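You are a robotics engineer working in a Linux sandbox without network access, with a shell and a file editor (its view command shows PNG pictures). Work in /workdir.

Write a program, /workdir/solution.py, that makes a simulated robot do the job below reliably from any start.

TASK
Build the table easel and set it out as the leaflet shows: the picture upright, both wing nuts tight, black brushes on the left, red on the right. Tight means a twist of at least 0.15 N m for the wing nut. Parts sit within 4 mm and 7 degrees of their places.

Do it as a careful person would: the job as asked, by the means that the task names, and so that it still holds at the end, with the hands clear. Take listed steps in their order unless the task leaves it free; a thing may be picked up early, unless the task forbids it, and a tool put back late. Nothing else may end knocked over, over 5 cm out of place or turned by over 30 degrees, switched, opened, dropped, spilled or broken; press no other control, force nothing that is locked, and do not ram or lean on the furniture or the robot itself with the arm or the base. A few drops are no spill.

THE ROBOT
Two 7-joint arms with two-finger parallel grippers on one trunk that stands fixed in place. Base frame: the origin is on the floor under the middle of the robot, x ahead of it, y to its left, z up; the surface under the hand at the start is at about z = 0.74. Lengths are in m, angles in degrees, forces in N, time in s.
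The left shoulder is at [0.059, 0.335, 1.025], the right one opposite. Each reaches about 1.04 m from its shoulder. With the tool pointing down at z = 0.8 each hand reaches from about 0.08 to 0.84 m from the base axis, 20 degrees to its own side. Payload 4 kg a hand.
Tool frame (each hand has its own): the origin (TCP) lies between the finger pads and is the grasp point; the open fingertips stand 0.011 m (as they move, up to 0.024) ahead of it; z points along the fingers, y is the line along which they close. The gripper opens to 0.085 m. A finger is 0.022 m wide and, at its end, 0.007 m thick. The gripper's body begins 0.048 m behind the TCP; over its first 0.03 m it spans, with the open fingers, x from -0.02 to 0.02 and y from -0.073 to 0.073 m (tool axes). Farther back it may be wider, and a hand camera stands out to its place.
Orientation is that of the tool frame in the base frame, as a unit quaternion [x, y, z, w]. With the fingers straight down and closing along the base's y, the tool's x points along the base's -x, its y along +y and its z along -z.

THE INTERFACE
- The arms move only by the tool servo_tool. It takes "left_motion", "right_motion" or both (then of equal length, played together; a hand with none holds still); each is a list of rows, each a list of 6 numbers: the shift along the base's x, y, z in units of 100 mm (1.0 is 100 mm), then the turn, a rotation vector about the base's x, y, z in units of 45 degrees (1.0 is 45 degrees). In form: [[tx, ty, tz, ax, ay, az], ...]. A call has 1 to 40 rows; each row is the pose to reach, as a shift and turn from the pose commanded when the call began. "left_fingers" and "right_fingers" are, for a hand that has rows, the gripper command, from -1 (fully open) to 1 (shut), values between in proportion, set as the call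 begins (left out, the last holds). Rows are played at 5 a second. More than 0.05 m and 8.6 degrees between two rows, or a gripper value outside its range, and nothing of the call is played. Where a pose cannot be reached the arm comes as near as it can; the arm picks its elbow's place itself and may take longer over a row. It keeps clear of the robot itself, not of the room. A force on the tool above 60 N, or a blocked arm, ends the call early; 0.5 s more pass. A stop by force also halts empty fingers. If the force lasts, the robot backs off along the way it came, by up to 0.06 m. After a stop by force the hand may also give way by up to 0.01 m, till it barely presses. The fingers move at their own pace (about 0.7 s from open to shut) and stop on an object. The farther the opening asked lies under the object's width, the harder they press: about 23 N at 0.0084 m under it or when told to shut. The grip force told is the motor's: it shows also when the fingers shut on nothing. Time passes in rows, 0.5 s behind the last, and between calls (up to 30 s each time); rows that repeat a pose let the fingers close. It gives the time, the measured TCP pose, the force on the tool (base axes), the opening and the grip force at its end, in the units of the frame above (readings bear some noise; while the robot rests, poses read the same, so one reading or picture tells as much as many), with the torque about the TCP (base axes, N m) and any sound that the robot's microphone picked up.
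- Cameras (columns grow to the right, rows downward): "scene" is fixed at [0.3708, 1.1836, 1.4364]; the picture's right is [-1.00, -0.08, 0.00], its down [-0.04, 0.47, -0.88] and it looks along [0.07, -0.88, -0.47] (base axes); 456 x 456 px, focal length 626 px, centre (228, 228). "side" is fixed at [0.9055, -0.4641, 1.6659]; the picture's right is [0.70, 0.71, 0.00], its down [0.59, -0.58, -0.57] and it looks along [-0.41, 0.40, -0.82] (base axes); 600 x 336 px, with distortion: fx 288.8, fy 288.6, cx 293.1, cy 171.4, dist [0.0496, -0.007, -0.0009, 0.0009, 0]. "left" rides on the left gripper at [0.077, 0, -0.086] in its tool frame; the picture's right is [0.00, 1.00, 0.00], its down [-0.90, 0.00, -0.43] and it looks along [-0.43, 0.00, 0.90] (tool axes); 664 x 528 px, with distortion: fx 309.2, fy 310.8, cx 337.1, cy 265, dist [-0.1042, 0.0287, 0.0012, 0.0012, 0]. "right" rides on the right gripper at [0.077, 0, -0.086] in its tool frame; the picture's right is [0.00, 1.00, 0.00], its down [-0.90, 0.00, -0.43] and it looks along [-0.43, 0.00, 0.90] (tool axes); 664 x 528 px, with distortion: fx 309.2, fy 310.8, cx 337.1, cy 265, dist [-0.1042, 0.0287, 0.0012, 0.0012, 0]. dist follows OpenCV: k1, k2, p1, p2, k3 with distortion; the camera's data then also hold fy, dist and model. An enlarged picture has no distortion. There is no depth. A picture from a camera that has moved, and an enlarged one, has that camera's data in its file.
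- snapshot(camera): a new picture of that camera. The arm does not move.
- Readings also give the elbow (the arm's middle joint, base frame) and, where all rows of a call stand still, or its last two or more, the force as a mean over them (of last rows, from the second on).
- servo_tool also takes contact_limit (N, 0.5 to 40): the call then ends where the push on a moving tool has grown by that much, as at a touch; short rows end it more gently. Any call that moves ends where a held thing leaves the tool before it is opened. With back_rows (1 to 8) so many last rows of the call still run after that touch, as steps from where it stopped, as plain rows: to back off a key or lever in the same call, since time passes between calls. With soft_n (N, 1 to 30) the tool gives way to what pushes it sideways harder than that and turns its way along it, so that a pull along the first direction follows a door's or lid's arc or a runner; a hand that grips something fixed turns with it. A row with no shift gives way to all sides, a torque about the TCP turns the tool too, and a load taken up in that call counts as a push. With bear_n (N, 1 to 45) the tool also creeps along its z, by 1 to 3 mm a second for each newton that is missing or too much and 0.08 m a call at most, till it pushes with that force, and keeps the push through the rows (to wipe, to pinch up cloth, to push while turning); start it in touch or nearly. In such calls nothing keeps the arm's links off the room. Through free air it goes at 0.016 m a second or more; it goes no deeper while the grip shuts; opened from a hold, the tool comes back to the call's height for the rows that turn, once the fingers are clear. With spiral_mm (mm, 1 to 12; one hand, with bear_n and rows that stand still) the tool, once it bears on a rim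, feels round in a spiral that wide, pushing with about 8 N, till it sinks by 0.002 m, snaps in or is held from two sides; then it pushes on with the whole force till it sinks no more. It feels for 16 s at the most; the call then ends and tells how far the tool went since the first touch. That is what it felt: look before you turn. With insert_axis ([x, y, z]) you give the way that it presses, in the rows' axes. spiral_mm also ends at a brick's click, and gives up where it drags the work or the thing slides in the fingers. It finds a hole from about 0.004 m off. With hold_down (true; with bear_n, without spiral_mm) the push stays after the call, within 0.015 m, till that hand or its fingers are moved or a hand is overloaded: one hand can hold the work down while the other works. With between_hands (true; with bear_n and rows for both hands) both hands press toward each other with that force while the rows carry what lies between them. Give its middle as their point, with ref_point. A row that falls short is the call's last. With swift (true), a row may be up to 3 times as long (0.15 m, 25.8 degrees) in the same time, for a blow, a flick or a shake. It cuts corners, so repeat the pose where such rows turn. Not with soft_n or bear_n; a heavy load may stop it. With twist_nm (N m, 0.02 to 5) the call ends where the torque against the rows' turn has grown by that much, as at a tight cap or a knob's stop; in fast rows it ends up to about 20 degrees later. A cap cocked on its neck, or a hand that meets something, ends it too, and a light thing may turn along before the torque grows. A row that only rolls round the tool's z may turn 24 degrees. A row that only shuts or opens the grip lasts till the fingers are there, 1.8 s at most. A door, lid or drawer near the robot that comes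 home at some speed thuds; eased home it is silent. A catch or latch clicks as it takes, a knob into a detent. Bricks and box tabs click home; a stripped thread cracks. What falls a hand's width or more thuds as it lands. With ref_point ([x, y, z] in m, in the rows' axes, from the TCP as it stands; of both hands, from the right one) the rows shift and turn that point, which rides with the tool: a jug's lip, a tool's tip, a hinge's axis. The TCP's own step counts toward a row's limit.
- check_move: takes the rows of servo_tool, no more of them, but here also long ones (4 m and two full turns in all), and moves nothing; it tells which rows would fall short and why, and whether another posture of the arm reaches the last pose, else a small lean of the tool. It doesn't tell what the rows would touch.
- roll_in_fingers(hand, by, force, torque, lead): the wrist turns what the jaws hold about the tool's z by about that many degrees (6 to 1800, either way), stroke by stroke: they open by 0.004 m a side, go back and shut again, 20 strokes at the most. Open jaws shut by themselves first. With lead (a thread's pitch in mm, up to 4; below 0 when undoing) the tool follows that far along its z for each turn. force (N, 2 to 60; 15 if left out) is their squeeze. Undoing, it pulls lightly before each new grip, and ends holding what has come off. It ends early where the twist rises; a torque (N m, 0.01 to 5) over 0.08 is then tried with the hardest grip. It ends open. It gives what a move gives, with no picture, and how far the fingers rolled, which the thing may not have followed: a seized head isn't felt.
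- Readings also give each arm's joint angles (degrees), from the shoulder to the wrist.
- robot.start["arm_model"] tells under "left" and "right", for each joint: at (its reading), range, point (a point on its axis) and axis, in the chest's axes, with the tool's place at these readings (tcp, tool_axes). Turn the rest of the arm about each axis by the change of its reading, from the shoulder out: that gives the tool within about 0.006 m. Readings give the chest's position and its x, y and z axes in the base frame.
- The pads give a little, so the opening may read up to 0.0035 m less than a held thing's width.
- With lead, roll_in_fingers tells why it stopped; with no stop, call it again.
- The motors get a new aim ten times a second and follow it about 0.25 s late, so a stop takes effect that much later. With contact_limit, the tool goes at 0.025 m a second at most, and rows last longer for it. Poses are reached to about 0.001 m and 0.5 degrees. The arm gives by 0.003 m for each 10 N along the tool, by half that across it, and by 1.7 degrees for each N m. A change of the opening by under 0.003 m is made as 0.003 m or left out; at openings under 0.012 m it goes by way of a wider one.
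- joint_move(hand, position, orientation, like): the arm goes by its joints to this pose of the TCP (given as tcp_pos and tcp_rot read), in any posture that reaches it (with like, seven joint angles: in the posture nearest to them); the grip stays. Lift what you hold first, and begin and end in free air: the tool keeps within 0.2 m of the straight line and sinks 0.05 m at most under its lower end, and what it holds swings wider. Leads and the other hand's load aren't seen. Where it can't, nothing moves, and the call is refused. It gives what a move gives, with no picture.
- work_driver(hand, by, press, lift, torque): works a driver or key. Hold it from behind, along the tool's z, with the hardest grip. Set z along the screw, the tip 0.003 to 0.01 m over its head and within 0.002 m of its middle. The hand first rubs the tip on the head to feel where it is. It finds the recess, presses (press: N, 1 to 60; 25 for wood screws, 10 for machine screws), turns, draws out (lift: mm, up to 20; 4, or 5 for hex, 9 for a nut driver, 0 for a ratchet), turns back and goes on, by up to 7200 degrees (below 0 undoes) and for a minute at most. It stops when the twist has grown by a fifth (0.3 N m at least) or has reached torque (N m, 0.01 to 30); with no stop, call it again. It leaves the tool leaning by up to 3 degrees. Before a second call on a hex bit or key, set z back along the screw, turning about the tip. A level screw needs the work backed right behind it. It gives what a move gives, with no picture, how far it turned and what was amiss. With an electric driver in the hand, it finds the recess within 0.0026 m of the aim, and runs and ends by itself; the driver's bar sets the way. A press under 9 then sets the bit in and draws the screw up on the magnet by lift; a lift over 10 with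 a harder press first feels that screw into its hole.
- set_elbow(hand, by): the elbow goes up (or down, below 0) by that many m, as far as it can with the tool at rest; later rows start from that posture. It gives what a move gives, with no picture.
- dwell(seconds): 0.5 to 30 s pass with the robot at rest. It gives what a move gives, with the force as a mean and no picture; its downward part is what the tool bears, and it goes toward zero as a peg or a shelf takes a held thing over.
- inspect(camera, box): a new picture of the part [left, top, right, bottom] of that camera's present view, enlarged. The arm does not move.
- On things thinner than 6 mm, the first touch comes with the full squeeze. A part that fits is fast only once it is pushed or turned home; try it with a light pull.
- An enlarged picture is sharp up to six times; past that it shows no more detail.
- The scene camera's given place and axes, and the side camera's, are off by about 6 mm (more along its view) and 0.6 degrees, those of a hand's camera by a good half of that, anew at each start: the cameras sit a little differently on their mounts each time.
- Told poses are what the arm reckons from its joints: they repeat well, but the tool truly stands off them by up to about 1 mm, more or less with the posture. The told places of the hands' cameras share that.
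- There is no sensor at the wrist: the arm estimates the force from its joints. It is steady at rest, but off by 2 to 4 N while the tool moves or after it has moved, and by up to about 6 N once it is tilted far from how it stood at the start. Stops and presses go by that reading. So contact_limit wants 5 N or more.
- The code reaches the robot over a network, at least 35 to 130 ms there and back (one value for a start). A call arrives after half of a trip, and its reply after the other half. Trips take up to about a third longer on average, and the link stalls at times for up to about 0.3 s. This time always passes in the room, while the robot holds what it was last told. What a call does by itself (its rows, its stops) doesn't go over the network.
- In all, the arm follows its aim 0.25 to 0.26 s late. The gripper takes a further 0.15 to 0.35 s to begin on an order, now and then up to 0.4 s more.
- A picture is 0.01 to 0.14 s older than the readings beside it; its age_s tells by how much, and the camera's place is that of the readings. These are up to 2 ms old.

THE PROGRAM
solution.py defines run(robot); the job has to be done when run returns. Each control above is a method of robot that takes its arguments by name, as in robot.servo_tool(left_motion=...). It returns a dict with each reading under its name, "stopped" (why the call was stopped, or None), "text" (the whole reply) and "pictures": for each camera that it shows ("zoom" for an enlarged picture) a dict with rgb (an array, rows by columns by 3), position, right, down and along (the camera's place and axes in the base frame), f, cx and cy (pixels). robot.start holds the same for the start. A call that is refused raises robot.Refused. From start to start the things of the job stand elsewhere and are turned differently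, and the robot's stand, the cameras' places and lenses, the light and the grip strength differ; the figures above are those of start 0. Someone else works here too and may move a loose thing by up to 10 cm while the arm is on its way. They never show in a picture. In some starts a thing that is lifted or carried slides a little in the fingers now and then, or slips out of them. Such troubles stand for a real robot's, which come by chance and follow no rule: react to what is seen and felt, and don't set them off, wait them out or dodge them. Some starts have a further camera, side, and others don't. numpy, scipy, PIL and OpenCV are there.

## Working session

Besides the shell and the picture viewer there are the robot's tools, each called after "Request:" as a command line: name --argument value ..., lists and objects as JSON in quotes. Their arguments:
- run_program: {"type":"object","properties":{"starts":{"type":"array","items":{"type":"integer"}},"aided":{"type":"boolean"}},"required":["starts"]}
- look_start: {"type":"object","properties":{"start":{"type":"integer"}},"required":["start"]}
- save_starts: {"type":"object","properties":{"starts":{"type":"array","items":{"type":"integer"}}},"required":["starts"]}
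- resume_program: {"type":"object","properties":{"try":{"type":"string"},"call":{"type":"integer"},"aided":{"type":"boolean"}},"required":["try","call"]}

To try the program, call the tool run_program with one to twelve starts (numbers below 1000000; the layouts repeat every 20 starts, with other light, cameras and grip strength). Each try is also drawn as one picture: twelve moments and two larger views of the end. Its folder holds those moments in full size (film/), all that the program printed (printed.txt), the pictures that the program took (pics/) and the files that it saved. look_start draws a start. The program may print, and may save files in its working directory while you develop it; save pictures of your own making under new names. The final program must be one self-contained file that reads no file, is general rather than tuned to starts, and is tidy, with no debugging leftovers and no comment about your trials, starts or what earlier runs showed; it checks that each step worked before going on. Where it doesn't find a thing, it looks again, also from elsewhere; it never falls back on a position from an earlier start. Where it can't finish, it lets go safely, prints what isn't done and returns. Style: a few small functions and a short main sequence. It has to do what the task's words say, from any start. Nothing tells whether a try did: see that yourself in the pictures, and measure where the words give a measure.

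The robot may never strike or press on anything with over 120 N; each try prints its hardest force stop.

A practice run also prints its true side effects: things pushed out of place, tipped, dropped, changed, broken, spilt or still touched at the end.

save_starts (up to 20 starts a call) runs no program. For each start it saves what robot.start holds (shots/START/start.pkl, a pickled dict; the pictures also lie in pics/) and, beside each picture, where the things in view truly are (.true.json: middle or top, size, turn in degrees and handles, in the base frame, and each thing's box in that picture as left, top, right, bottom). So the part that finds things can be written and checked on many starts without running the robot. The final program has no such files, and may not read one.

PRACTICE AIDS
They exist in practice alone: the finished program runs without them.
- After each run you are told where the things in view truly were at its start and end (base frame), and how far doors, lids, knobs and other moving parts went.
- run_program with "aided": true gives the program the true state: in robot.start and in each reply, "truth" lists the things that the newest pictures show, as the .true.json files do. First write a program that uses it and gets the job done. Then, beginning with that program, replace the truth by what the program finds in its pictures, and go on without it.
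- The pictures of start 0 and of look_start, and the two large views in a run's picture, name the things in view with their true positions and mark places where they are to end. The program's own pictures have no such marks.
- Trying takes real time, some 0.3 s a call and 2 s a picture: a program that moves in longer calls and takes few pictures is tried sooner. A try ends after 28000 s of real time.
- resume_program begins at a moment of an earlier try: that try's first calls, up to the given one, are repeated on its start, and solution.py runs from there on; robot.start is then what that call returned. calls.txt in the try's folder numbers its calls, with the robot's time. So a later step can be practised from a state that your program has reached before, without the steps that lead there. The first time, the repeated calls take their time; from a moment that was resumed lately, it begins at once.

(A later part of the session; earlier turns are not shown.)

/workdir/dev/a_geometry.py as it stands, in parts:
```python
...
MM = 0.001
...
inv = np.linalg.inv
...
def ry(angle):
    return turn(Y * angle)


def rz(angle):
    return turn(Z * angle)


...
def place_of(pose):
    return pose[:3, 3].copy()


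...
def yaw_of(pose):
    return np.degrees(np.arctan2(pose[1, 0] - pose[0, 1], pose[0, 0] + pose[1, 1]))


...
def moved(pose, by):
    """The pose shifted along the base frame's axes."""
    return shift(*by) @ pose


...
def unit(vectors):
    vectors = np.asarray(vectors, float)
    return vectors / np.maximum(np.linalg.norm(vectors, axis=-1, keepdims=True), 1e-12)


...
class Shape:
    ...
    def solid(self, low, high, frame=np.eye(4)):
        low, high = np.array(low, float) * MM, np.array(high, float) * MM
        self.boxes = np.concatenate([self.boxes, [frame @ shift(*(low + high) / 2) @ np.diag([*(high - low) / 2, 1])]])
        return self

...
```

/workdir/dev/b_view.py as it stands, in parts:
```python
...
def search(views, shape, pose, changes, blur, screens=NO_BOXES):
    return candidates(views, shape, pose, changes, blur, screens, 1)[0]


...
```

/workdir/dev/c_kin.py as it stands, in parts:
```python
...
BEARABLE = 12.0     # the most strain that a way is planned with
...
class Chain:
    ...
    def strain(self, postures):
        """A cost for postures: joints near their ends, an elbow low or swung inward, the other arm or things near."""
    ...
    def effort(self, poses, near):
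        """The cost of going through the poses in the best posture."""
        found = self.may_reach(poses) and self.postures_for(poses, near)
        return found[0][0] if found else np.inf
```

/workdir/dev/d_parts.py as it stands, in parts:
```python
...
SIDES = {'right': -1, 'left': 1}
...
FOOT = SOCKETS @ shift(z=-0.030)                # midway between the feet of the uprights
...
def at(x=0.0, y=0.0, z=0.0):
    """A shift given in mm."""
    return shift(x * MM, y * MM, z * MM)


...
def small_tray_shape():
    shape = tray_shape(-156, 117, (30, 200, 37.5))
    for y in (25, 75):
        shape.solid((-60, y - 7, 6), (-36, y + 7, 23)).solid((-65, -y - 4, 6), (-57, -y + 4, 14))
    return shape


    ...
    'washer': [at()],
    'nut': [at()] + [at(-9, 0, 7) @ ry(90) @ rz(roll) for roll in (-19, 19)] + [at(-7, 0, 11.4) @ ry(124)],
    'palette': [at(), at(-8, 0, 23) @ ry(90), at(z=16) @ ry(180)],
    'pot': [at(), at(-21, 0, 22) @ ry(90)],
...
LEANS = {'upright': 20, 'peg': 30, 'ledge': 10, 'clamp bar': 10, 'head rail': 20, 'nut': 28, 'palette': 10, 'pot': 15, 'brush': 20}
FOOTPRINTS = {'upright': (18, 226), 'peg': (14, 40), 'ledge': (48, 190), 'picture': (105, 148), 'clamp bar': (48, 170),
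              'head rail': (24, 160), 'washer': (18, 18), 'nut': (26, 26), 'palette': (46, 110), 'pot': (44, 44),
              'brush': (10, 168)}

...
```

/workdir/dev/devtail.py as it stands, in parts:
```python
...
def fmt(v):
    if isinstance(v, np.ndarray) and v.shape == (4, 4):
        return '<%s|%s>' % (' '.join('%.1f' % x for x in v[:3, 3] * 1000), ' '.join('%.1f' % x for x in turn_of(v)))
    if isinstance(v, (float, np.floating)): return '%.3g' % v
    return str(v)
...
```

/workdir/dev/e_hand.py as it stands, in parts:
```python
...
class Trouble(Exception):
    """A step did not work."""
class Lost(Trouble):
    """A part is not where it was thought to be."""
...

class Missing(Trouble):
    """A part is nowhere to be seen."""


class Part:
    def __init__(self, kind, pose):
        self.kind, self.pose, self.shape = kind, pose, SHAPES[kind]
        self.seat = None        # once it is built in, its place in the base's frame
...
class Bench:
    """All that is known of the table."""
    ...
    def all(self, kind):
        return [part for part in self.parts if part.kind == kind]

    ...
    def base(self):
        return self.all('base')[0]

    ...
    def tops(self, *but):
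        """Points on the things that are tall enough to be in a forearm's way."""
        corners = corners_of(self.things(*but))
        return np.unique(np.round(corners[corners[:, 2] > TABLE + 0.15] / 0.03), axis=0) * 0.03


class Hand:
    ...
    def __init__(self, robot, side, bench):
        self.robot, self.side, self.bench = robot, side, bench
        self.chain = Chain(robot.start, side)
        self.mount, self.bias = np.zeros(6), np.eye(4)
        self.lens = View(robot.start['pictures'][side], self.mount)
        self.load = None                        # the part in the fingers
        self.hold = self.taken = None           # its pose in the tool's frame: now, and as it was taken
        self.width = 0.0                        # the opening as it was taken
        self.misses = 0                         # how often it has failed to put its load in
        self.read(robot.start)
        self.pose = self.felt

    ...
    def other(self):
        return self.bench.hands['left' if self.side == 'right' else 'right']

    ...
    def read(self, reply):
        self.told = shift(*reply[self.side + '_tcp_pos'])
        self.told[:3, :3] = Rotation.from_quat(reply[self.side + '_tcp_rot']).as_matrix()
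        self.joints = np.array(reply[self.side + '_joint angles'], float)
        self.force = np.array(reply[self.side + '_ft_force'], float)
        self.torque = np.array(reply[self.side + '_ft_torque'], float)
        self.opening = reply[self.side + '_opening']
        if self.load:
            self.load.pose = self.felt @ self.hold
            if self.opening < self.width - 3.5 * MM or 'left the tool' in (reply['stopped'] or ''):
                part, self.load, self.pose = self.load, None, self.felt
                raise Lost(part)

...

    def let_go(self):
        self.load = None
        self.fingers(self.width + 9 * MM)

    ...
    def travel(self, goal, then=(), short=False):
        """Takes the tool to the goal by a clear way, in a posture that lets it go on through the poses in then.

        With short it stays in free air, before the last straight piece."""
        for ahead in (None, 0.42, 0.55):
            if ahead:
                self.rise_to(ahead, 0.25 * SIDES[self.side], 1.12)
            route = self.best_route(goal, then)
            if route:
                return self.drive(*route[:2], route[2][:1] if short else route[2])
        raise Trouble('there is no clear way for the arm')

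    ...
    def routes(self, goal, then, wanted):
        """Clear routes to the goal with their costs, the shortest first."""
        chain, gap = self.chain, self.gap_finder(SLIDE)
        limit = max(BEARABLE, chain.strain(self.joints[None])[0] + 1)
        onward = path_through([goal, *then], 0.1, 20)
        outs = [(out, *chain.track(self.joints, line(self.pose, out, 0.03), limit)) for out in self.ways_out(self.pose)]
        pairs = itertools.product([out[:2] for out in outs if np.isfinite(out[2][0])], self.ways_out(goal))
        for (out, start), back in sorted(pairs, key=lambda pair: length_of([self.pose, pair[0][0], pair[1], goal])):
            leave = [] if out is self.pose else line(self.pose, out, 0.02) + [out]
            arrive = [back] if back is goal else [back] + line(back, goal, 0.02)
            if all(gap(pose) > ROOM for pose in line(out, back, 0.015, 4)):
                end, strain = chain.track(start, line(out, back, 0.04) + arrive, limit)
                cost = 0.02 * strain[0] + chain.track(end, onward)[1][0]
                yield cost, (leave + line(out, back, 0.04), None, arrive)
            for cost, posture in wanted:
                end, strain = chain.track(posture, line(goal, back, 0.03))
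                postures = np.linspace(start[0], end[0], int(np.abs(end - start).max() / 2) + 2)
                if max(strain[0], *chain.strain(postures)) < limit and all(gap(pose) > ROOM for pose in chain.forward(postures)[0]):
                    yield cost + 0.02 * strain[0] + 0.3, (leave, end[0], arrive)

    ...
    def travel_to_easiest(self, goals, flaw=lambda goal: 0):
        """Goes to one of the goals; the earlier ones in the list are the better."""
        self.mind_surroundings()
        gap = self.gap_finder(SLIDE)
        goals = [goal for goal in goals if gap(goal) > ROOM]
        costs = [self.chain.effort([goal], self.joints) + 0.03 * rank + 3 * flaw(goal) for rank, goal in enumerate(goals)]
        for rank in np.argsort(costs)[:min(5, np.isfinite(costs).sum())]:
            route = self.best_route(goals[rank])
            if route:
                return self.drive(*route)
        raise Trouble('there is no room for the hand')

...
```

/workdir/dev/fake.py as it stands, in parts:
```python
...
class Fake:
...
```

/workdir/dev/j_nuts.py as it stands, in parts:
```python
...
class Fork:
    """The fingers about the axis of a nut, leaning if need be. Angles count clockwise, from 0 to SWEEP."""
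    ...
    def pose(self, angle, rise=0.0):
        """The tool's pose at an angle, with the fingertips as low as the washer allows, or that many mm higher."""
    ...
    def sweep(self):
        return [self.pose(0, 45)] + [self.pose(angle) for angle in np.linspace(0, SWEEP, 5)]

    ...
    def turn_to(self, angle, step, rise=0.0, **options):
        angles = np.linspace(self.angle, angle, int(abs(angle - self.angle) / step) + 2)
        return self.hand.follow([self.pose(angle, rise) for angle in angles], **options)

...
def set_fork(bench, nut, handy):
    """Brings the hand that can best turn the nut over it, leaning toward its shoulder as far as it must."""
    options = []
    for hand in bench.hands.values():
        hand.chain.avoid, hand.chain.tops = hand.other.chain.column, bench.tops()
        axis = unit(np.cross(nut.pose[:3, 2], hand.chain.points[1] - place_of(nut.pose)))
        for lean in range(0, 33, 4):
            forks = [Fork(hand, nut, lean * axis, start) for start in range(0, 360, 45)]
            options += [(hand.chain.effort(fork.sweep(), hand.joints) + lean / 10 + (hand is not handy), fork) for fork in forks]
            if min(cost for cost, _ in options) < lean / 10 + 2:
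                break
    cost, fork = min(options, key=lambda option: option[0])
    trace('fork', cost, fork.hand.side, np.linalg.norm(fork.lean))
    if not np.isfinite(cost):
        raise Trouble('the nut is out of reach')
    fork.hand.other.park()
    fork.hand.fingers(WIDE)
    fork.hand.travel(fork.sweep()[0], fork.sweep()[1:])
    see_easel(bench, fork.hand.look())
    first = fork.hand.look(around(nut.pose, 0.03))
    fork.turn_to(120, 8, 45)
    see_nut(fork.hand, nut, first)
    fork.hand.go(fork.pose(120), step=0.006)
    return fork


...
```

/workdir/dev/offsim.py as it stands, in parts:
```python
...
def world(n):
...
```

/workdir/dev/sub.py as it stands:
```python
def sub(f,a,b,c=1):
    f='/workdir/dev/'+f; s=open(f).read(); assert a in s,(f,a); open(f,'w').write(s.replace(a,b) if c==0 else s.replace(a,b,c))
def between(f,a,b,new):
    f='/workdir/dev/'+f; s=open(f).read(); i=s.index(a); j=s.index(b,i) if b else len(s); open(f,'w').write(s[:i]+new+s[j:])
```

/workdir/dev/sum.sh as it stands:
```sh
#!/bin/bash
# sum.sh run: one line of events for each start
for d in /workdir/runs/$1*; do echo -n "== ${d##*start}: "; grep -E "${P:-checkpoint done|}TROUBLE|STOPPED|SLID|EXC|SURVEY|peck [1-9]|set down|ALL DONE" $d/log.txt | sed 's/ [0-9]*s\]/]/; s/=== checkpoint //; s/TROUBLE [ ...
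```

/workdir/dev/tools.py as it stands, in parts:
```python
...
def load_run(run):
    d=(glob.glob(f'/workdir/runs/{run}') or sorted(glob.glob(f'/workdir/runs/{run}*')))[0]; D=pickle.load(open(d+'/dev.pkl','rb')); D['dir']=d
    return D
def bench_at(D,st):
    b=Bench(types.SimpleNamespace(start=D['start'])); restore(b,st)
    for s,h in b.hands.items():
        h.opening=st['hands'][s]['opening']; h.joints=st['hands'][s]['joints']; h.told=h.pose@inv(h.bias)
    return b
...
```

View /tmp/a.png

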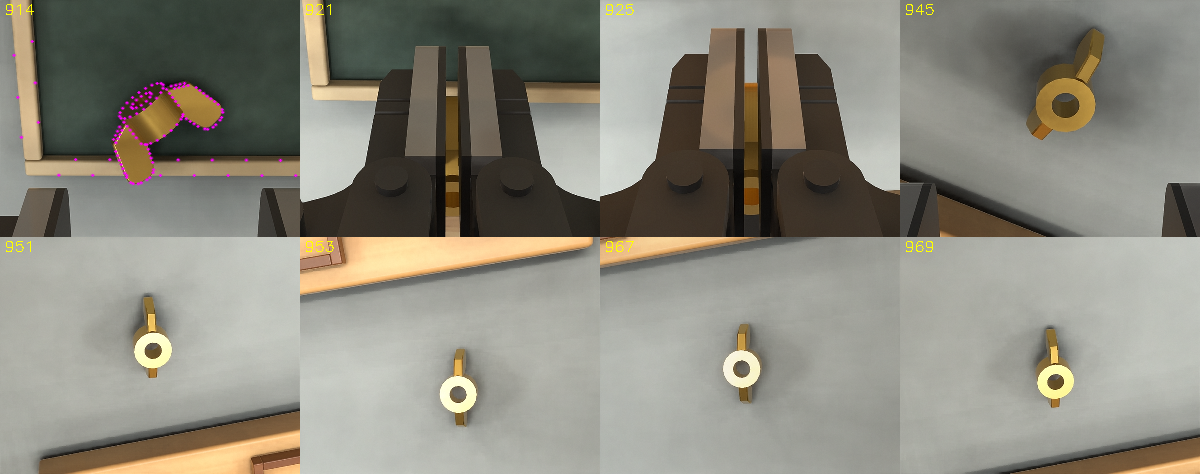

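```bash
cd /workdir; W=1200 bash dev/sum.sh 036_start96 | sed 's/[0-9]* done [a-z]*\( bar\| rail\)\?\(x[0-9]\)\?; //g'; grep -E "plan nut [0-9]|gripped|TROUBLE" runs/036_start96/log.txt | awk -F'[][ ]' '$2>500' | sed 's/ [0-9]*s\]/]/' | cut -c1-140 | head -36; python3 - <<'E'
import pickle
D=pickle.load(open('runs/036_start96/dev.pkl','rb')); print([l['n'] for l in D['looks'] if 500<l['n']<900]); print(sorted(D['states']))
E
```

```text
== 96: 570 set down nut; 801 set down nut; 808 T fingers met something on the way to the nutx6; 880 T nut LOST; 901 SLIDx2; 939 T nut LOST; 978 T fingers met something on the way to the nut; 986 T nut LOST; 996 T fingers met something on the way to the nutx21; 1166 EXC 2610, in call < 948, in follow < 983, in fingers < 1967, in take < 2469, in set_aside < 2483, in move_part RuntimeError: dev guard

[524] gripped 16.8 18 [-0.7  0.   2. ]
[552] plan nut 7.41 26 right <-19.5 6.1 17.1|146.8 -22.5 85.6> <333.1 -24.0 758.4|0.0 0.0 120.0>
[562] gripped 31.6 32 [-0.4 -1.2  4.4]
[570] plan nut 1.97 23 left <0.0 3.8 28.3|122.0 -122.0 10.7> <0.0 0.0 0.0|0.0 0.0 120.0>
[579] gripped 14.4 14 [-1.7 -1.6 -0.3]
[781] plan nut 7.67 40 right <-21.4 -1.6 17.3|-150.7 -5.8 -94.6> <303.1 -264.0 746.0|0.0 0.0 150.0>
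[793] gripped 32 32 [0.5 1.2 1.6]
[801] plan nut 2.13 11 right <0.0 -3.3 29.1|-116.4 -116.4 -20.5> <0.0 0.0 0.0|0.0 0.0 20.0>
[808] TROUBLE nut the fingers met something on the way to the nut
[810] plan nut 3.55 8 right <0.0 -3.3 29.1|-116.4 -116.4 -20.5> <0.0 0.0 0.0|0.0 0.0 20.0>
[817] TROUBLE nut the fingers met something on the way to the nut
[819] plan nut 5.03 7 right <0.0 -3.3 29.1|-116.4 -116.4 -20.5> <0.0 0.0 0.0|0.0 0.0 20.0>
[828] TROUBLE nut the fingers met something on the way to the nut
[830] plan nut 6.5 7 right <0.0 -3.3 29.1|-116.4 -116.4 -20.5> <0.0 0.0 0.0|0.0 0.0 20.0>
[839] TROUBLE nut the fingers met something on the way to the nut
[841] plan nut 7.98 16 right <0.0 -3.3 29.1|-116.4 -116.4 -20.5> <0.0 0.0 0.0|0.0 0.0 20.0>
[848] TROUBLE nut the fingers met something on the way to the nut
[850] plan nut 9.79 36 right <-0.3 -3.7 30.7|-111.9 120.3 19.7> <0.0 0.0 0.0|0.0 0.0 40.0>
[862] TROUBLE nut the fingers met something on the way to the nut
[864] plan nut 8.87 17 left <0.0 3.8 28.3|122.0 -122.0 10.7> <0.0 0.0 0.0|0.0 0.0 120.0>
[879] gripped 3.6 14 [ 1.4 -1.9  5.8]
[880] TROUBLE nut the nut is not where it was
[890] plan nut 9.83 26 right <1.1 -3.4 30.8|-133.1 100.2 23.6> <0.0 0.0 0.0|0.0 0.0 20.0>
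[899] gripped 3.6 14.2 [ 0.5  2.2 10.6]
[939] TROUBLE nut the nut is not where it was
[963] plan nut 20.8 101 right <-19.5 -2.6 -1.4|31.8 53.5 63.0> <279.2 -50.5 751.4|142.7 38.2 -75.9>
[978] TROUBLE nut the fingers met something on the way to the nut
[980] plan nut 22.3 101 right <-18.7 5.1 -4.1|41.5 49.3 79.6> <280.1 -54.0 751.4|-158.9 0.0 84.5>
[986] TROUBLE nut the nut is not where it was
[991] plan nut 22.1 101 right <-19.6 -2.6 -1.5|32.0 53.3 63.2> <279.2 -50.5 751.4|142.7 38.2 -75.9>
[996] TROUBLE nut the fingers met something on the way to the nut
[998] plan nut 23.3 101 right <-19.7 -2.5 -1.4|31.2 53.5 61.9> <279.2 -50.5 751.4|142.7 38.2 -75.9>
[1005] TROUBLE nut the fingers met something on the way to the nut
[1007] plan nut 24.9 101 right <-19.7 -2.5 -1.4|31.1 53.4 61.8> <279.2 -50.5 751.4|142.7 38.2 -75.9>
[1012] TROUBLE nut the fingers met something on the way to the nut
[1014] plan nut 26.4 101 right <-19.6 -2.5 -1.5|31.1 53.3 61.8> <279.2 -50.5 751.4|142.7 38.2 -75.9>
[513, 519, 526, 528, 529, 532, 534, 535, 552, 555, 564, 566, 574, 581, 583, 584, 587, 589, 590, 611, 612, 614, 625, 638, 651, 664, 677, 690, 703, 716, 729, 742, 755, 768, 788, 795, 797, 804, 813, 822, 833, 844, 858, 875, 890, 893]
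[121, 140, 158, 172, 192, 204, 256, 269, 324, 343, 365, 377, 411, 428, 445, 457, 475, 493, 513, 530, 552, 570, 585, 781, 801, 808, 817, 828, 839, 848, 862, 880, 908, 939, 978, 986, 996, 1005, 1012, 1019, 1026, 1035, 1044, 1054, 1063, 1072, 1079, 1086, 1095, 1103, 1112, 1119, 1128, 1136, 1144, 1153, 1163]
```

```bash
cd /workdir; grep -h "gripped [0-2]\.\|gripped 0 \|gripped -" runs/03[2-6]*/log.txt | cut -c1-60 | head -8; grep -h "left the tool" runs/03[56]*/log.txt | cut -c1-200 | head -3; cat > /tmp/f1.py <<'E'
import sys; sys.argv=['x','lib']
exec(open('/workdir/dev/offsim.py').read())
for n in range(20):
    R=Fake(n); b=Bench(R); b.parts,b.clutter=world(n); B=b.base.pose.copy(); out=[]
    if B[0,3]<.5: continue
    for pull in (-10,32):
      for y in (60,-60):
        nut=Part('nut',moved(B,-pull*MM*X)@FOOT@at(0,y,221)); best=[]
        for hand in b.hands.values():
            axis=unit(np.cross(nut.pose[:3,2],hand.chain.points[1]-place_of(nut.pose)))
            if SIDES[hand.side]*nut.pose[1,3]<-.03: continue
            for lean in range(0,33,4):
                c=min(hand.chain.effort(Fork(hand,nut,lean*axis,s).sweep(),hand.joints) for s in range(0,360,45))
                if np.isfinite(c): best.append((lean,hand.side[0],c)); 
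                if c<3: break
        best.sort(); out.append(' '.join('%d%s%.0f'%x for x in best[:3]))
    print(n,'x %.0f y %.0f yaw %.0f'%(B[0,3]*1000,B[1,3]*1000,yaw_of(B)),' | '.join(out),flush=True)
E
python3 /tmp/f1.py
```

```text
[835 1413s] gripped 0 14 [-0.8 -0.1  0.3]
[566 956s] gripped 0 32 [-0.9 -0.8 -0.5]
[449 705s]   * servo_tool stopped in row 4 (left hand): the held thing left the tool; the commanded pose is now the measured one
[445 716s]   * servo_tool stopped in row 6 (left hand): the held thing left the tool; the commanded pose is now the measured one
[978 1529s]   * servo_tool stopped in row 2 (right hand): the held thing left the tool; the commanded pose is now the measured one
0 x 531 y 49 yaw 4 8l2 | 16l2 16r2 | 0l6 4l2 | 8l5 8r6 12l1
2 x 610 y -90 yaw 1 24r3 28l2 | 20r2 | 20r2 24l1 | 12r3 16r2
4 x 505 y -90 yaw 0 8r4 12l7 12r2 | 4r3 | 4r3 8l3 | 0r2
6 x 515 y -38 yaw 8 8l3 | 8r4 12r2 | 4l2 | 4r3
9 x 604 y 15 yaw -5 24l1 | 20r3 24r2 | 16l2 | 16r2
10 x 531 y 27 yaw 1 8l4 12l1 | 12r4 16r1 | 4l3 | 8r2
17 x 575 y 6 yaw 0 16l5 20l1 | 20r1 | 12l2 | 12r2
18 x 566 y -37 yaw 5 16l3 | 16r2 | 12l2 | 8r5 12r1
```

```bash
cd /workdir; grep -h "fork" runs/036*/log.txt | tr '\n' ' '; cat > /tmp/f2.py <<'E'
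exec(open('/workdir/dev/tools.py').read())
for run in ('036_start97','036_start82','036_start89'):
    D=load_run(run); ks=sorted(D['states']); 
    for k in ks:
        b=bench_at(D,D['states'][k]); nuts=[p for p in b.all('nut') if p.seat is not None]
        if k==ks[0]: print(run,'base0',fmt(b.base.pose))
        if nuts: break
    print('  base',fmt(b.base.pose),'nut',fmt(nuts[0].pose))
    nut=nuts[0]
    for hand in b.hands.values():
        hand.chain.avoid, hand.chain.tops = hand.other.chain.column, b.tops()
        axis=unit(np.cross(nut.pose[:3,2],hand.chain.points[1]-place_of(nut.pose)))
        print('  ',hand.side,[(lean,round(min(hand.chain.effort(Fork(hand,nut,lean*axis,s).sweep(),hand.joints) for s in range(0,360,45)),1)) for lean in range(12,33,4)])
E
python3 /tmp/f2.py
```

```text
[589 979s] fork 3.66 left 12 [867 1473s] fork 2.6 left 16 [576 955s] fork 1.9 left 4 [814 1329s] fork 2.68 right 16 [630 1040s] fork 3.48 right 28 [639 1058s] fork 3.29 right 28 [750 1214s] fork 4.09 right 28 [805 1298s] fork 4.14 right 28 [865 1390s] fork 4.02 right 28 [913 1454s] fork 3.91 right 28 [940 1498s] fork 4.2 right 28 [968 1544s] fork 4.22 right 28 [996 1590s] fork 4.21 right 28 [1049 1666s] fork 4.06 right 28 [1077 1712s] fork 4.23 right 28 [1105 1758s] fork 4.25 right 28 [1129 1803s] fork 3.82 right 28 [1166 1853s] fork 3.59 right 28 [1219 1932s] fork 4.11 right 28 [1270 2004s] fork 4.1 right 28 [1297 2049s] fork 4.33 right 28 [1336 2109s] fork 3.73 right 28 [1375 2163s] fork 3.57 right 28 [1487 2351s] fork 4.01 right 24 [1488 2352s] fork 4 right 24 [1489 2354s] fork 4 right 24 [1490 2357s] fork 4 right 24 [1491 2360s] fork 4 right 24 [1492 2362s] fork 4 right 24 [1493 2365s] fork 4 right 24 [1494 2367s] fork 4 right 24 [1495 2370s] fork 4 right 24 [1496 2372s]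 fork 4 right 24 [1497 2375s] fork 4 right 24 [1498 2377s] fork 4 right 24 [1499 2379s] fork 4 right 24 [1500 2382s] fork 4 right 24 [1501 2384s] fork 4 right 24 [1502 2387s] fork 4 right 24 [1503 2389s] fork 4 right 24 [1504 2392s] fork 4 right 24 [1505 2394s] fork 4 right 24 [1506 2397s] fork 4 right 24 [1507 2399s] fork 4 right 24 [1508 2401s] fork 4 right 24 [1509 2404s] fork 4 right 24 [1510 2406s] fork 4 right 24 [1511 2409s] fork 4 right 24 [1512 2411s] fork 4 right 24 [1513 2414s] fork 4 right 24 [1514 2416s] fork 4 right 24 [1515 2419s] fork 4 right 24 [1516 2421s] fork 4 right 24 [1517 2424s] fork 4 right 24 [1518 2426s] fork 4 right 24 [1519 2428s] fork 4 right 24 [1520 2431s] fork 4 right 24 [1521 2434s] fork 4 right 24 [1522 2436s] fork 4 right 24 [1523 2438s] fork 4 right 24 [1524 2441s] fork 4 right 24 [1525 2443s] fork 4 right 24 [1526 2446s] fork 4 right 24 [1527 2448s] fork 4 right 24 [1528 2450s] fork 4 right 24 [1529 2453s] fork 4 right 24 [614 1072s] fork 2.38 right 12 [833 1418s] fork 1.98 right 8 [764 1558s] fork 2.39 right 12 [1154 2170s] fork 2.42 right 8 [602 1036s] fork 2.31 right 12 [928 1660s] fork 1.78 right 8 [1298 2419s] fork 3.44 left 24 [593 1009s] fork 3.55 right 24 [849 1393s] fork 2.58 right 16 [603 1022s] fork 1.29 left 0 [926 1549s] fork 1.81 right 0 [594 1054s] fork 3.71 right 28 [708 1225s] fork 4.3 right 28 [795 1356s] fork 4.05 right 28 [821 1403s] fork 4.25 right 28 [874 1485s] fork 4.33 right 28 036_start97 base0 <574.1 7.4 740.2|0.0 0.0 -0.3>
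  base <577.0 5.4 740.4|-0.1 0.5 1.6> nut <673.6 67.6 978.3|-16.7 2.9 -158.0>
   right [(12, inf), (16, inf), (20, inf), (24, inf), (28, np.float64(1.5)), (32, np.float64(1.4))]
   left [(12, inf), (16, np.float64(4.0)), (20, np.float64(1.4)), (24, np.float64(1.3)), (28, np.float64(1.2)), (32, np.float64(1.2))]
036_start82 base0 <611.6 -88.5 740.4|0.0 -0.0 0.7>
  base <613.7 -90.8 740.6|-0.3 0.6 2.2> nut <709.1 -29.3 982.7|-12.3 8.4 -106.2>
   right [(12, inf), (16, inf), (20, inf), (24, inf), (28, np.float64(0.5)), (32, np.float64(0.3))]
   left [(12, inf), (16, inf), (20, inf), (24, inf), (28, np.float64(3.8)), (32, np.float64(1.1))]
036_start89 base0 <605.5 16.0 740.3|0.0 0.0 -5.2>
  base <608.3 13.0 740.2|-0.1 0.4 -3.6> nut <708.4 66.8 976.6|8.2 9.5 74.6>
   right [(12, inf), (16, inf), (20, inf), (24, inf), (28, inf), (32, np.float64(2.0))]
   left [(12, inf), (16, inf), (20, inf), (24, np.float64(0.5)), (28, np.float64(0.4)), (32, np.float64(0.5))]
```

```bash
cd /workdir; cp -r dev /tmp/dev_036; cat > /tmp/e1.py <<'E'
exec(open('/workdir/dev/sub.py').read())
# ---- parts
sub('d_parts.py',"""        shape.solid((-60, y - 7, 6), (-36, y + 7, 23)).solid((-65, -y - 4, 6), (-57, -y + 4, 14))
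""","""        shape.solid((-60, y - 7, 6), (-36, y + 7, 23)).solid((-76, y - 2.5, 6), (-65, y + 2.5, 14))
        shape.solid((-66, -y - 5, 6), (-56, -y + 5, 14))
""")
sub('d_parts.py',"""    'nut': [at()] + [at(-9, 0, 7) @ ry(90) @ rz(roll) for roll in (-19, 19)] + [at(-7, 0, 11.4) @ ry(124)],
""","""    'nut': [at(), at(-9, 0, 7) @ ry(90), at(-7, 0, 11.4) @ ry(124), at(-9, 0, 7) @ ry(90) @ rz(-19), at(-9, 0, 7) @ ry(90) @ rz(19),
            at(z=18) @ ry(180)],
""")
sub('d_parts.py',"""FOOTPRINTS = {'upright': (18, 226), 'peg': (14, 40), 'ledge': (48, 190), 'picture': (105, 148), 'clamp bar': (48, 170),
              'head rail': (24, 160), 'washer': (18, 18), 'nut': (26, 26), 'palette': (46, 110), 'pot': (44, 44),
              'brush': (10, 168)}""","""FOOTPRINTS = {'base': (200, 300), 'upright': (18, 226), 'peg': (14, 40), 'ledge': (48, 190), 'picture': (105, 148),
              'clamp bar': (48, 170), 'head rail': (24, 160), 'washer': (18, 18), 'nut': (26, 26), 'palette': (46, 110),
              'pot': (44, 44), 'brush': (10, 168)}""")
# ---- hand
sub('e_hand.py','''class Missing(Trouble):
    """A part is nowhere to be seen."""
''','''class Missing(Trouble):
    """A part is nowhere to be seen."""


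class Cramped(Trouble):
    """An arm finds no clear way."""
''')
sub('e_hand.py',"""        self.misses = 0                         # how often it has failed to put its load in
""","""        self.blind = False                      # whether it has turned in the fingers, so that its pose is unknown
        self.misses = 0                         # how often the hand has failed to put it in
        self.bearable = BEARABLE
""")
between('e_hand.py',"                part, self.load, self.pose = self.load, None, self.felt\n","    def let_go",'''                self.feel_for_load()

    def feel_for_load(self):
        """Finds out whether the load has slipped out of the fingers or has only turned in them."""
        part, self.load = self.load, None
        self.read(self.robot.dwell(seconds=1.5))
        self.pose = self.felt
        if self.opening < 1.2 * MM:
            raise Lost(part)
        self.pick_up(part, self.hold, blind=True)
        raise Trouble(f'the {part.kind} has turned in the fingers')

    def pick_up(self, part, hold, blind):
        self.load, self.hold, self.taken, self.width, self.blind, self.misses = part, hold, hold, self.opening, blind, 0

    @property
    def grip(self):
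        """The grip that the hand has on its load."""
        return types.SimpleNamespace(pose=inv(self.hold), width=self.width, open=self.width + 9 * MM, blind=self.blind)

''')
sub('e_hand.py',"raise Trouble('there is no clear way for the arm')","raise Cramped('there is no clear way for the arm')")
sub('e_hand.py',"raise Trouble('there is no room for the hand')","raise Cramped('there is no room for the hand')")
sub('e_hand.py',"limit = max(BEARABLE, chain.strain(self.joints[None])[0] + 1)","limit = max(self.bearable, chain.strain(self.joints[None])[0] + 1)")
# ---- nuts
sub('j_nuts.py',"""        angles = np.linspace(self.angle, angle, int(abs(angle - self.angle) / step) + 2)
""","""        step = min(step, 300 / max(1, np.linalg.norm(self.lean)))
        angles = np.linspace(self.angle, angle, int(abs(angle - self.angle) / step) + 2)
""")
sub('j_nuts.py',"""            options += [(hand.chain.effort(fork.sweep(), hand.joints) + lean / 10 + (hand is not handy), fork) for fork in forks]
            if min(cost for cost, _ in options) < lean / 10 + 2:
                break
""","""            cost = (lean / 13) ** 2 + 0.4 * (hand is not handy)
            if cost < min((cost for cost, _ in options), default=np.inf) - 0.5:
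                options += [(cost + hand.chain.effort(fork.sweep(), hand.joints) / 2, fork) for fork in forks]
""")
E
python3 /tmp/e1.py; grep -n "def make\|def truth" -A14 dev/plantest.py | head -50; cat /tmp/drop1.txt | grep -v " ok " | cut -c1-200 | head -30
```

```text
2:def truth(n):
3-    T={}
4-    for f in glob.glob(f'shots/{n}/pics/*.true.json'):
5-        for t in json.load(open(f))['things']: T.setdefault(t['name'],set()).add((*t['centre'],t['yaw']+90))
6-    return {k:sorted(v) for k,v in T.items()}
7:def make(n):
8-    S=pickle.load(open(f'shots/{n}/start.pkl','rb')); b=Bench(types.SimpleNamespace(start=S)); T=truth(n)
9-    P=lambda k,i=0: shift(*T[k][i][:2],.74)@rz(T[k][i][3])
10-    b.parts.append(Part('base',P('easel base')))
11-    for kind,k in (('wood tray','easel ledge'),('small tray','four well china palette')):
12-        b.parts+=[Part(kind,P(k))]+[Part(nm,P(k)@pl) for nm,pl in PACKED[kind]]
13-    for i in (0,1): b.parts.append(Part('pot',shift(*T['blue water pot'][i][:2],T['blue water pot'][i][2]-.021)))
14-    return b
15-SEATS=[('upright',0,FOOT@at(0,-60)),('upright',1,FOOT@at(0,60)),('peg',0,FOOT@at(-9,60,50)),('peg',1,FOOT@at(-9,-60,50)),('ledge',0,FOOT@at(-7,0,57)),('picture',0,FOOT@at(-15.5,0,73)),('clamp bar',0,FOOT@at(-7,0,178)),('head rail',0,FOOT@at(0,0,205)),('washer',0,FOOT@at(0,60,215)),('washer',1,FOOT@at(0,-60,215)),('palette',0,at(-64.2,0,18.4)),('pot',0,at(-62.2,112.2,18.4)),('pot',1,at(-62.2,-112.2,18.4)),('brush',0,at(72,128.2,18.4)),('brush',2,at(18,128.2,18.4)),('brush',1,at(72,-128.2,18.4)),('brush',3,at(18,-128.2,18.4))]
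16-def desc(T):
17-    z=T[:3,2]; return 't%.0f>%.0f c%.0f'%(np.degrees(np.arccos(-z[2])),np.degrees(np.arctan2(-z[1],-z[0])),yaw_of(T@ry(180)))
18-if __name__=='__main__':
19-  for n in map(int,sys.argv[1:]):
20-    b=make(n); out=[]; log=[]; trace=lambda *a: log.append(a); t=time.time()
21-    for kind,i,seat in SEATS:
8 L14 clamp bar rest 2 w 0.0 <395.3 437.7 778.0|2.5 -90.0 2.5> FAIL the clamp bar could not be brought to its seat cpu 119 cla l15.5 cla l15.0 cla l15.0 cla l15.0 cla l15.0 cla l15.0 cla l15.0 cla l15
12 L12 ledge rest 2 w 1.0 <386.5 -109.3 782.4|-5.2 -89.9 -5.2> FAIL the ledge could not be brought to its seat cpu 270 led r15.8 led r14.7 led r14.7 led r14.7 led r14.7 led r14.7 led r14.7 led r14.7 l
15 L18 pot rest 1 w 0.5 <551.0 -144.6 780.4|-41.1 83.0 41.1> FAIL the pot is not where it was cpu 12 PUSH PUSH PUSH PUSH PUSH ['the pot is not where it was', 'the pot is not where it was']
16 L10 nut rest 1 w 1.0 <645.1 118.3 747.0|-20.9 87.7 -8.8> FAIL there is no clear way for the arm cpu 796 nut l18.7 nut l6.1 nut l1.7 ['there is no clear way for the ', 'there is no clear way for the
17 L14 brush rest 0 w 0.0 <489.2 -313.1 750.1|30.2 80.5 118.3> FAIL the brush is not where it was cpu 74 PUSH PUSH PUSH PUSH PUSH ['the brush is not where it was', 'the brush is not where it was']
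18 L17 head rail rest 1 w 0.0 <472.7 262.3 763.6|-15.2 89.2 17.0> FAIL the head rail could not be brought to its seat cpu 527 hea l15.0 hea l14.1 hea l14.1 hea l14.1 hea l14.1 hea l14.1 hea l14.1 hea 
19 L11 head rail rest 1 w 0.0 <386.3 258.7 765.4|-38.7 83.7 37.8> FAIL the head rail could not be brought to its seat cpu 760 hea l15.0 hea l14.5 hea l14.5 hea l14.5 hea l14.5 hea l14.5 hea l14.5 hea 
20 L17 picture rest 1 w 0.0 <629.9 320.6 778.5|6.1 89.8 -6.1> FAIL the picture is not where it was cpu 35 PUSH PUSH PUSH PUSH PUSH ['the picture is not where it wa', 'the picture is not where it wa']
24 L7 clamp bar rest 1 w 0.5 <462.9 97.0 782.4|2.0 90.0 -2.0> FAIL the clamp bar could not be brought to its seat cpu 554 cla l15.4 cla l14.3 cla l14.2 cla l14.2 cla l14.2 cla l14.2 cla l14.2 cla l14.
30 L2 ledge rest 2 w 0.5 <608.3 99.5 778.5|-4.9 -89.9 3.2> FAIL the ledge could not be brought to its seat cpu 106 led l17.1 led l15.0 led l14.8 led l14.9 led l14.9 led l14.9 led l14.9 led l14.9 led l
32 L17 peg rest 0 w 1.0 <640.0 -9.9 802.0|-0.0 -0.0 -123.0> FAIL the peg is not where it was cpu 9 PUSH PUSH PUSH PUSH PUSH ['the peg is not where it was', 'the peg is not where it was']
35 L2 clamp bar rest 1 w 1.0 <719.1 -66.5 764.0|0.7 90.0 -0.7> FAIL the clamp bar is not where it was cpu 57 PUSH PUSH PUSH PUSH PUSH ['the clamp bar is not where it ', 'the clamp bar is not where it 
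36 L7 peg rest 0 w 0.0 <428.3 -325.6 753.0|0.0 0.0 -86.0> FAIL the peg is not where it was cpu 16 PUSH PUSH PUSH PUSH PUSH ['the peg is not where it was', 'the peg is not where it was']
44 L13 peg rest 1 w 1.0 <464.9 0.3 811.0|-78.3 -63.0 -78.3> FAIL the peg is not where it was cpu 8 PUSH PUSH PUSH PUSH PUSH ['the peg is not where it was', 'the peg is not where it was']
48 L2 head rail rest 1 w 0.0 <459.3 247.7 764.9|15.1 89.3 -18.5> FAIL the head rail could not be brought to its seat cpu 612 hea l15.0 hea l14.2 hea l14.2 hea l14.3 hea l14.3 hea l14.3 hea l14.3 hea l
49 L0 clamp bar rest 2 w 1.0 <653.1 32.5 764.0|3.0 -90.0 3.0> FAIL the clamp bar is not where it was cpu 50 PUSH PUSH PUSH PUSH PUSH ['the clamp bar is not where it ', 'the clamp bar is not where it '
51 L7 brush rest 0 w 1.0 <497.6 -117.7 827.9|96.4 78.1 47.1> FAIL the brush is not where it was cpu 14 PUSH PUSH PUSH PUSH PUSH ['the brush is not where it was', 'the brush is not where it was']
54 L6 ledge rest 3 w 0.0 <409.9 273.9 773.5|7.0 170.9 -0.6> FAIL the ledge could not be brought to its seat cpu 222 led l19.3 led l17.2 led l16.9 led l16.9 led l16.9 led l16.9 led l16.9 led l16.9 led 
55 L19 brush rest 0 w 0.5 <533.3 -206.3 766.2|3.7 133.4 117.6> FAIL the brush is not where it was cpu 55 PUSH PUSH PUSH PUSH PUSH ['the brush is not where it was', 'the brush is not where it was']
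57 L1 palette rest 1 w 1.0 <473.9 85.4 781.4|-5.0 89.9 5.0> FAIL the palette is not where it was cpu 14 PUSH PUSH PUSH PUSH PUSH ['the palette is not where it wa', 'the palette is not where it wa']
58 L10 picture rest 2 w 0.0 <693.7 322.1 778.5|-5.2 -89.9 -5.2> FAIL the picture is not where it was cpu 24 PUSH PUSH PUSH PUSH PUSH ['the picture is not where it wa', 'the picture is not where it wa'
61 L8 head rail rest 1 w 0.5 <406.3 236.1 778.7|19.2 88.3 -16.2> FAIL the head rail could not be brought to its seat cpu 378 hea l15.1 hea l14.1 hea l14.1 hea l14.1 hea l14.1 hea l14.1 hea l14.1 hea l
63 L9 nut rest 0 w 1.0 <744.2 72.8 740.0|0.0 0.0 178.1> FAIL the nut is not where it was cpu 95 PUSH PUSH PUSH PUSH PUSH ['the nut is not where it was', 'the nut is not where it was']
67 L15 head rail rest 1 w 0.0 <235.4 317.4 765.0|23.4 87.8 -23.4> FAIL the head rail could not be brought to its seat cpu 320 hea l15.8 hea l14.5 hea l14.1 hea l14.2 hea l14.2 hea l14.2 hea l14.2 hea 
71 L19 ledge rest 2 w 0.0 <398.4 267.0 770.0|11.2 -89.5 11.2> FAIL the ledge could not be brought to its seat cpu 111 led l19.1 led l15.2 led l14.8 led l14.9 led l14.9 led l14.9 led l14.9 led l14.9 le
72 L19 brush rest 0 w 0.5 <546.1 22.6 746.4|70.1 -10.3 -14.5> FAIL the brush is not where it was cpu 43 PUSH PUSH PUSH PUSH PUSH ['the brush is not where it was', 'the brush is not where it was']
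74 L3 brush rest 0 w 0.0 <576.9 -298.8 782.5|89.5 -10.7 -10.7> FAIL the brush is not where it was cpu 11 PUSH PUSH PUSH PUSH PUSH ['the brush is not where it was', 'the brush is not where it was']
78 L14 head rail rest 1 w 0.0 <300.9 401.6 764.9|10.2 89.5 -6.9> FAIL the head rail could not be brought to its seat cpu 303 hea l15.3 hea l14.4 hea l14.2 hea l14.2 hea l14.2 hea l14.2 hea l14.2 hea l
83 L14 clamp bar rest 3 w 0.0 <386.7 413.4 768.2|-15.7 179.3 0.0> FAIL the clamp bar could not be brought to its seat cpu 222 cla l17.5 cla l16.5 cla l16.6 cla l16.6 cla l16.6 cla l16.6 cla l16.6 cla 
88 L10 peg rest 1 w 1.0 <552.5 -18.8 774.4|34.4 -85.1 34.4> FAIL the peg is not where it was cpu 11 PUSH PUSH PUSH PUSH PUSH ['the peg is not where it was', 'the peg is not where it was']
```

```bash
cd /workdir; python3 - <<'E'
import glob,re
for d in sorted(glob.glob('runs/0[23][0-9]_*')):
    try: L=open(d+'/log.txt').read().split('\n')
    except: continue
    for i,l in enumerate(L):
        if 'left the tool' in l:
            t=[m for m in L[i:i+4] if 'TROUBLE' in m]
            kind=re.search(r'TROUBLE (.*?) the',t[0]).group(1) if t else '?'
            prev=[m for m in L[max(0,i-60):i] if re.search(r'gripped|held|hover|lined|peck',m)]
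            g=[j for j,m in enumerate(prev) if 'gripped' in m]
            ph=' '.join(m.split('] ')[1].split()[0] for m in prev[g[-1] if g else -3:])[-40:]
            nxt=next((m for m in L[i+4:] if re.search(r'checkpoint done|STOPPED|EXC',m)),'')
            n0=int(l[1:].split()[0]); n1=int(nxt[1:].split()[0]) if nxt else -1
            rec=[m for m in L[i:i+150] if 'recognise' in m][:1]
            print(d[5:],kind,'|',ph,'| +%d'%(n1-n0),nxt.split('] ')[-1][:32].replace('=== checkpoint ',''),re.search(r'\|(.*?)>',rec[0]).group(1) if rec else '')
E
```

```text
021_start5 ? | gripped | +13 done brush 
021_start9 brush stopped in row 8 (right hand): | gripped | +-299  
021_start9 brush stopped in row 8 (right hand): | gripped * | +-299  
023_start5 ledge | gripped | +44 done ledge True 0.0 0.0 6.0
027_start5 ? |  | +-645  
028_start5 ? | gripped held held === held held held | +295 done nut False 0.0 0.0 0.0
029_start20 ledge | gripped | +29 done ledge 
029_start20 nut | gripped | +-496  
029_start29 ? | held held held | +13 done nut 0.0 0.0 0.0
030_start34 nut | gripped held | +93 STOPPED no way to move the nut i 0.0 0.0 0.0
030_start41 nut | gripped held | +271 done nut 0.0 0.0 0.0
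032_start42 ? | ipped held held === held lined peck held | +2 done peg 
032_start42 nut | gripped held held === held lined peck | +373 STOPPED the nut is not where it  0.0 0.0 0.0
032_start49 ? | held lined peck | +18 done nut 0.0 0.0 0.0
032_start49 ? | lined peck | +24 done nut 0.0 0.0 0.0
032_start54 ? | gripped held held === held lined peck | +80 done nut 0.0 0.0 0.0
032_start54 ? | * | +13 done nut 0.0 0.0 0.0
032_start54 ? | gripped held held === held lined peck | +13 done nut 0.0 0.0 120.0
032_start55 nut | gripped held | +451 STOPPED the nut is not where it  0.0 0.0 0.0
035_start62 head rail | gripped held | +32 done head rail 
035_start66 clamp bar | gripped | +84 STOPPED the clamp bar is not whe -0.2 21.6 1.2
035_start68 ? | gripped held held === held lined peck | +15 done nut 
035_start72 ? | gripped held held === held lined peck | +14 done nut 70.7 61.3 -47.0
035_start72 nut | gripped held held held held | +252 done nut 70.7 61.3 -47.0
035_start72 ? | gripped held held === held lined peck | +19 done nut 
035_start72 brush | gripped held | +151 done brush 75.5 65.7 61.9
035_start72 brush | gripped held held === held | +81 done brush 61.8 -78.4 -79.6
035_start73 ? | held lined peck | +14 done nut -0.2 92.7 0.2
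035_start73 pot | gripped | +114 done pot -0.2 92.7 0.2
035_start73 pot | gripped | +75 done pot 1.5 90.6 -1.6
035_start75 ? | gripped held held === held lined peck | +15 done nut 
035_start76 upright | gripped held | +50 done upright -15.7 118.8 -118.7
035_start76 upright | gripped held | +63 done upright -71.0 -67.2 72.7
035_start76 ledge | gripped | +374 STOPPED the ledge is not where i 
035_start78 ? | gripped held held === held lined peck | +41 done nut 
035_start78 ? | gripped held held === held lined peck * | +40 done nut 
035_start78 ? | peck * * | +23 done nut 
035_start78 ? | * * * | +17 done nut 
035_start78 ? | peck | +49 done nut 
035_start78 nut | peck * | +48 done nut 
035_start79 nut | gripped | +305 done nut 115.0 -6.1 -110.6
036_start80 ? | gripped held held === held lined peck | +16 done nut -3.0 -0.7 -0.4
036_start82 ? |  | +394 done nut 
036_start82 ? | * | +375 done nut Traceback (most recent call last):
  File "<stdin>", line 8, in <module>
AttributeError: 'NoneType' object has no attribute 'group'
```

```bash
cd /workdir; python3 /tmp/n1.py 2>&1 | cut -c1-330 | grep -v "^.. $"; grep -h "group \(peg\|washer\) 1" runs/036*/log.txt | awk '{print $4, substr($NF,1,3)}' | sort | uniq -c | tr '\n' ';'
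```

```text
61 560 p89 r0 s0.95 t15 31.9/32 ok | 795 p90 r1 s0.99 t15 31.9/32 ok
68 514 p91 r17 s0.93 t0G 31.5/32 ok | 752 p85 r23 s0.90 t20 9.2/24.9 ok | 770 p90 r19 s0.95 t15G 31.5/32 ok
72 595 p93 r1 s0.99 t15 32/32 ok | 609 p0 r0 s0.95 t0 14/14.3 X | 826 p91 r18 s0.97 t20 8.8/30.2 X | 863 p90 r19 s0.89 t15G 31.2/32 ok
73 561 p92 r1 s0.98 t30 0/32 X | 598 p90 r2 s0.85 t20 8.8/19.1 ok | 630 p90 r17 s0.93 t15G 31.6/32 ok | 864 p90 r17 s0.89 t30G 31.6/32 ok
74 545 p90 r0 s0.96 t15 32/32 ok | 779 p90 r17 s0.93 t15G 31.6/32 ok
75 528 p89 r0 s0.96 t30 31.9/32 ok | 780 p83 r25 s0.92 t0 9.2/19.3 ok | 817 p89 r17 s0.91 t15G 13.7/32 X | 840 p123 r0 s1 t15G 31.9/32 ok | 860 p90 r19 s0.92 t30G 31.5/32 ok
78 557 p91 r1 s0.80 t0 17.5/18.6 ok | 593 p92 r1 s0.75 t0 17.5/19.7 ok | 622 p123 r1 s0.91 t30G 31.8/32 ok | 876 p123 r1 s0.92 t30G 31.8/32 ok
79 558 p90 r1 s0.96 t15 32/32 ok | 799 p91 r16 s0.92 t30G 31.7/32 X | 824 p91 r18 s0.93 t20 19.2/30.7 X | 893 p123 r1 s0.96 t30G 32/32 ok
80 546 p90 r1 s0.96 t15 32/32 ok | 776 p91 r0 s0.77 t0 17.6/21.9 ok | 813 p92 r18 s0.92 t15G 31.7/32 ok
81 532 p89 r1 s0.96 t15 31.9/32 ok | 764 p90 r1 s0.97 t15 31.9/32 ok
82 1418 p93 r5 s0.84 t15G 32/32 ok
84 544 p82 r29 s0.95 t0 8.8/19.2 ok | 560 p90 r19 s0.94 t15G 31.2/32 ok | 780 p91 r17 s0.93 t0G 31.6/32 ok
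85 567 p86 r22 s0.91 t20 14.4/25.9 ok | 583 p90 r19 s0.91 t15G 21.6/32 X | 603 p90 r19 s0.94 t0 17.5/24.2 X | 642 p90 r19 s0.97 t0 17.3/28.7 ok | 719 p91 r19 s0.91 t15G 31.2/32 ok | 935 p26 r20 s0.96 t30 31.2/32 ok | 971 p0 r0 s0.94 t20 3.6/14.2 X
87 556 p89 r8 s0.93 t15 32/32 ok | 773 p91 r16 s0.93 t0 13.6/30.6 ok | 826 p122 r0 s0.95 t30G 32/32 ok | 860 p90 r18 s0.91 t15G 31.6/32 X | 897 p1 r0 s1 t20 14.4/14.2 X
89 554 p92 r1 s0.80 t15 20/32 X | 589 p92 r16 s0.96 t0 13.3/26.7 ok | 609 p90 r19 s0.94 t15G 31.6/32 X | 1114 p90 r18 s0.97 t0 17.9/27.3 X | 1155 p90 r18 s0.95 t30G 13.7/32 X | 1201 p0 r0 s0.96 t0 13.7/28.5 ok
90 500 p90 r1 s0.75 t15 19.8/32 X | 522 p91 r18 s0.96 t0 17.1/24.1 ok | 540 p90 r19 s0.87 t15G 31.2/32 ok | 796 p90 r17 s0.92 t0G 31.2/32 ok
96 555 p91 r17 s0.91 t30G 31.6/32 ok | 788 p94 r4 s0.81 t30 32/32 ok | 893 p0 r0 s0.94 t20 3.6/14.2 X
97 537 p92 r2 s0.96 t15 32.1/32 ok | 914 p89 r18 s0.98 t0 3.6/29.4 ok
     19 peg 0.9;      4 peg 1;     20 washer 1;
```

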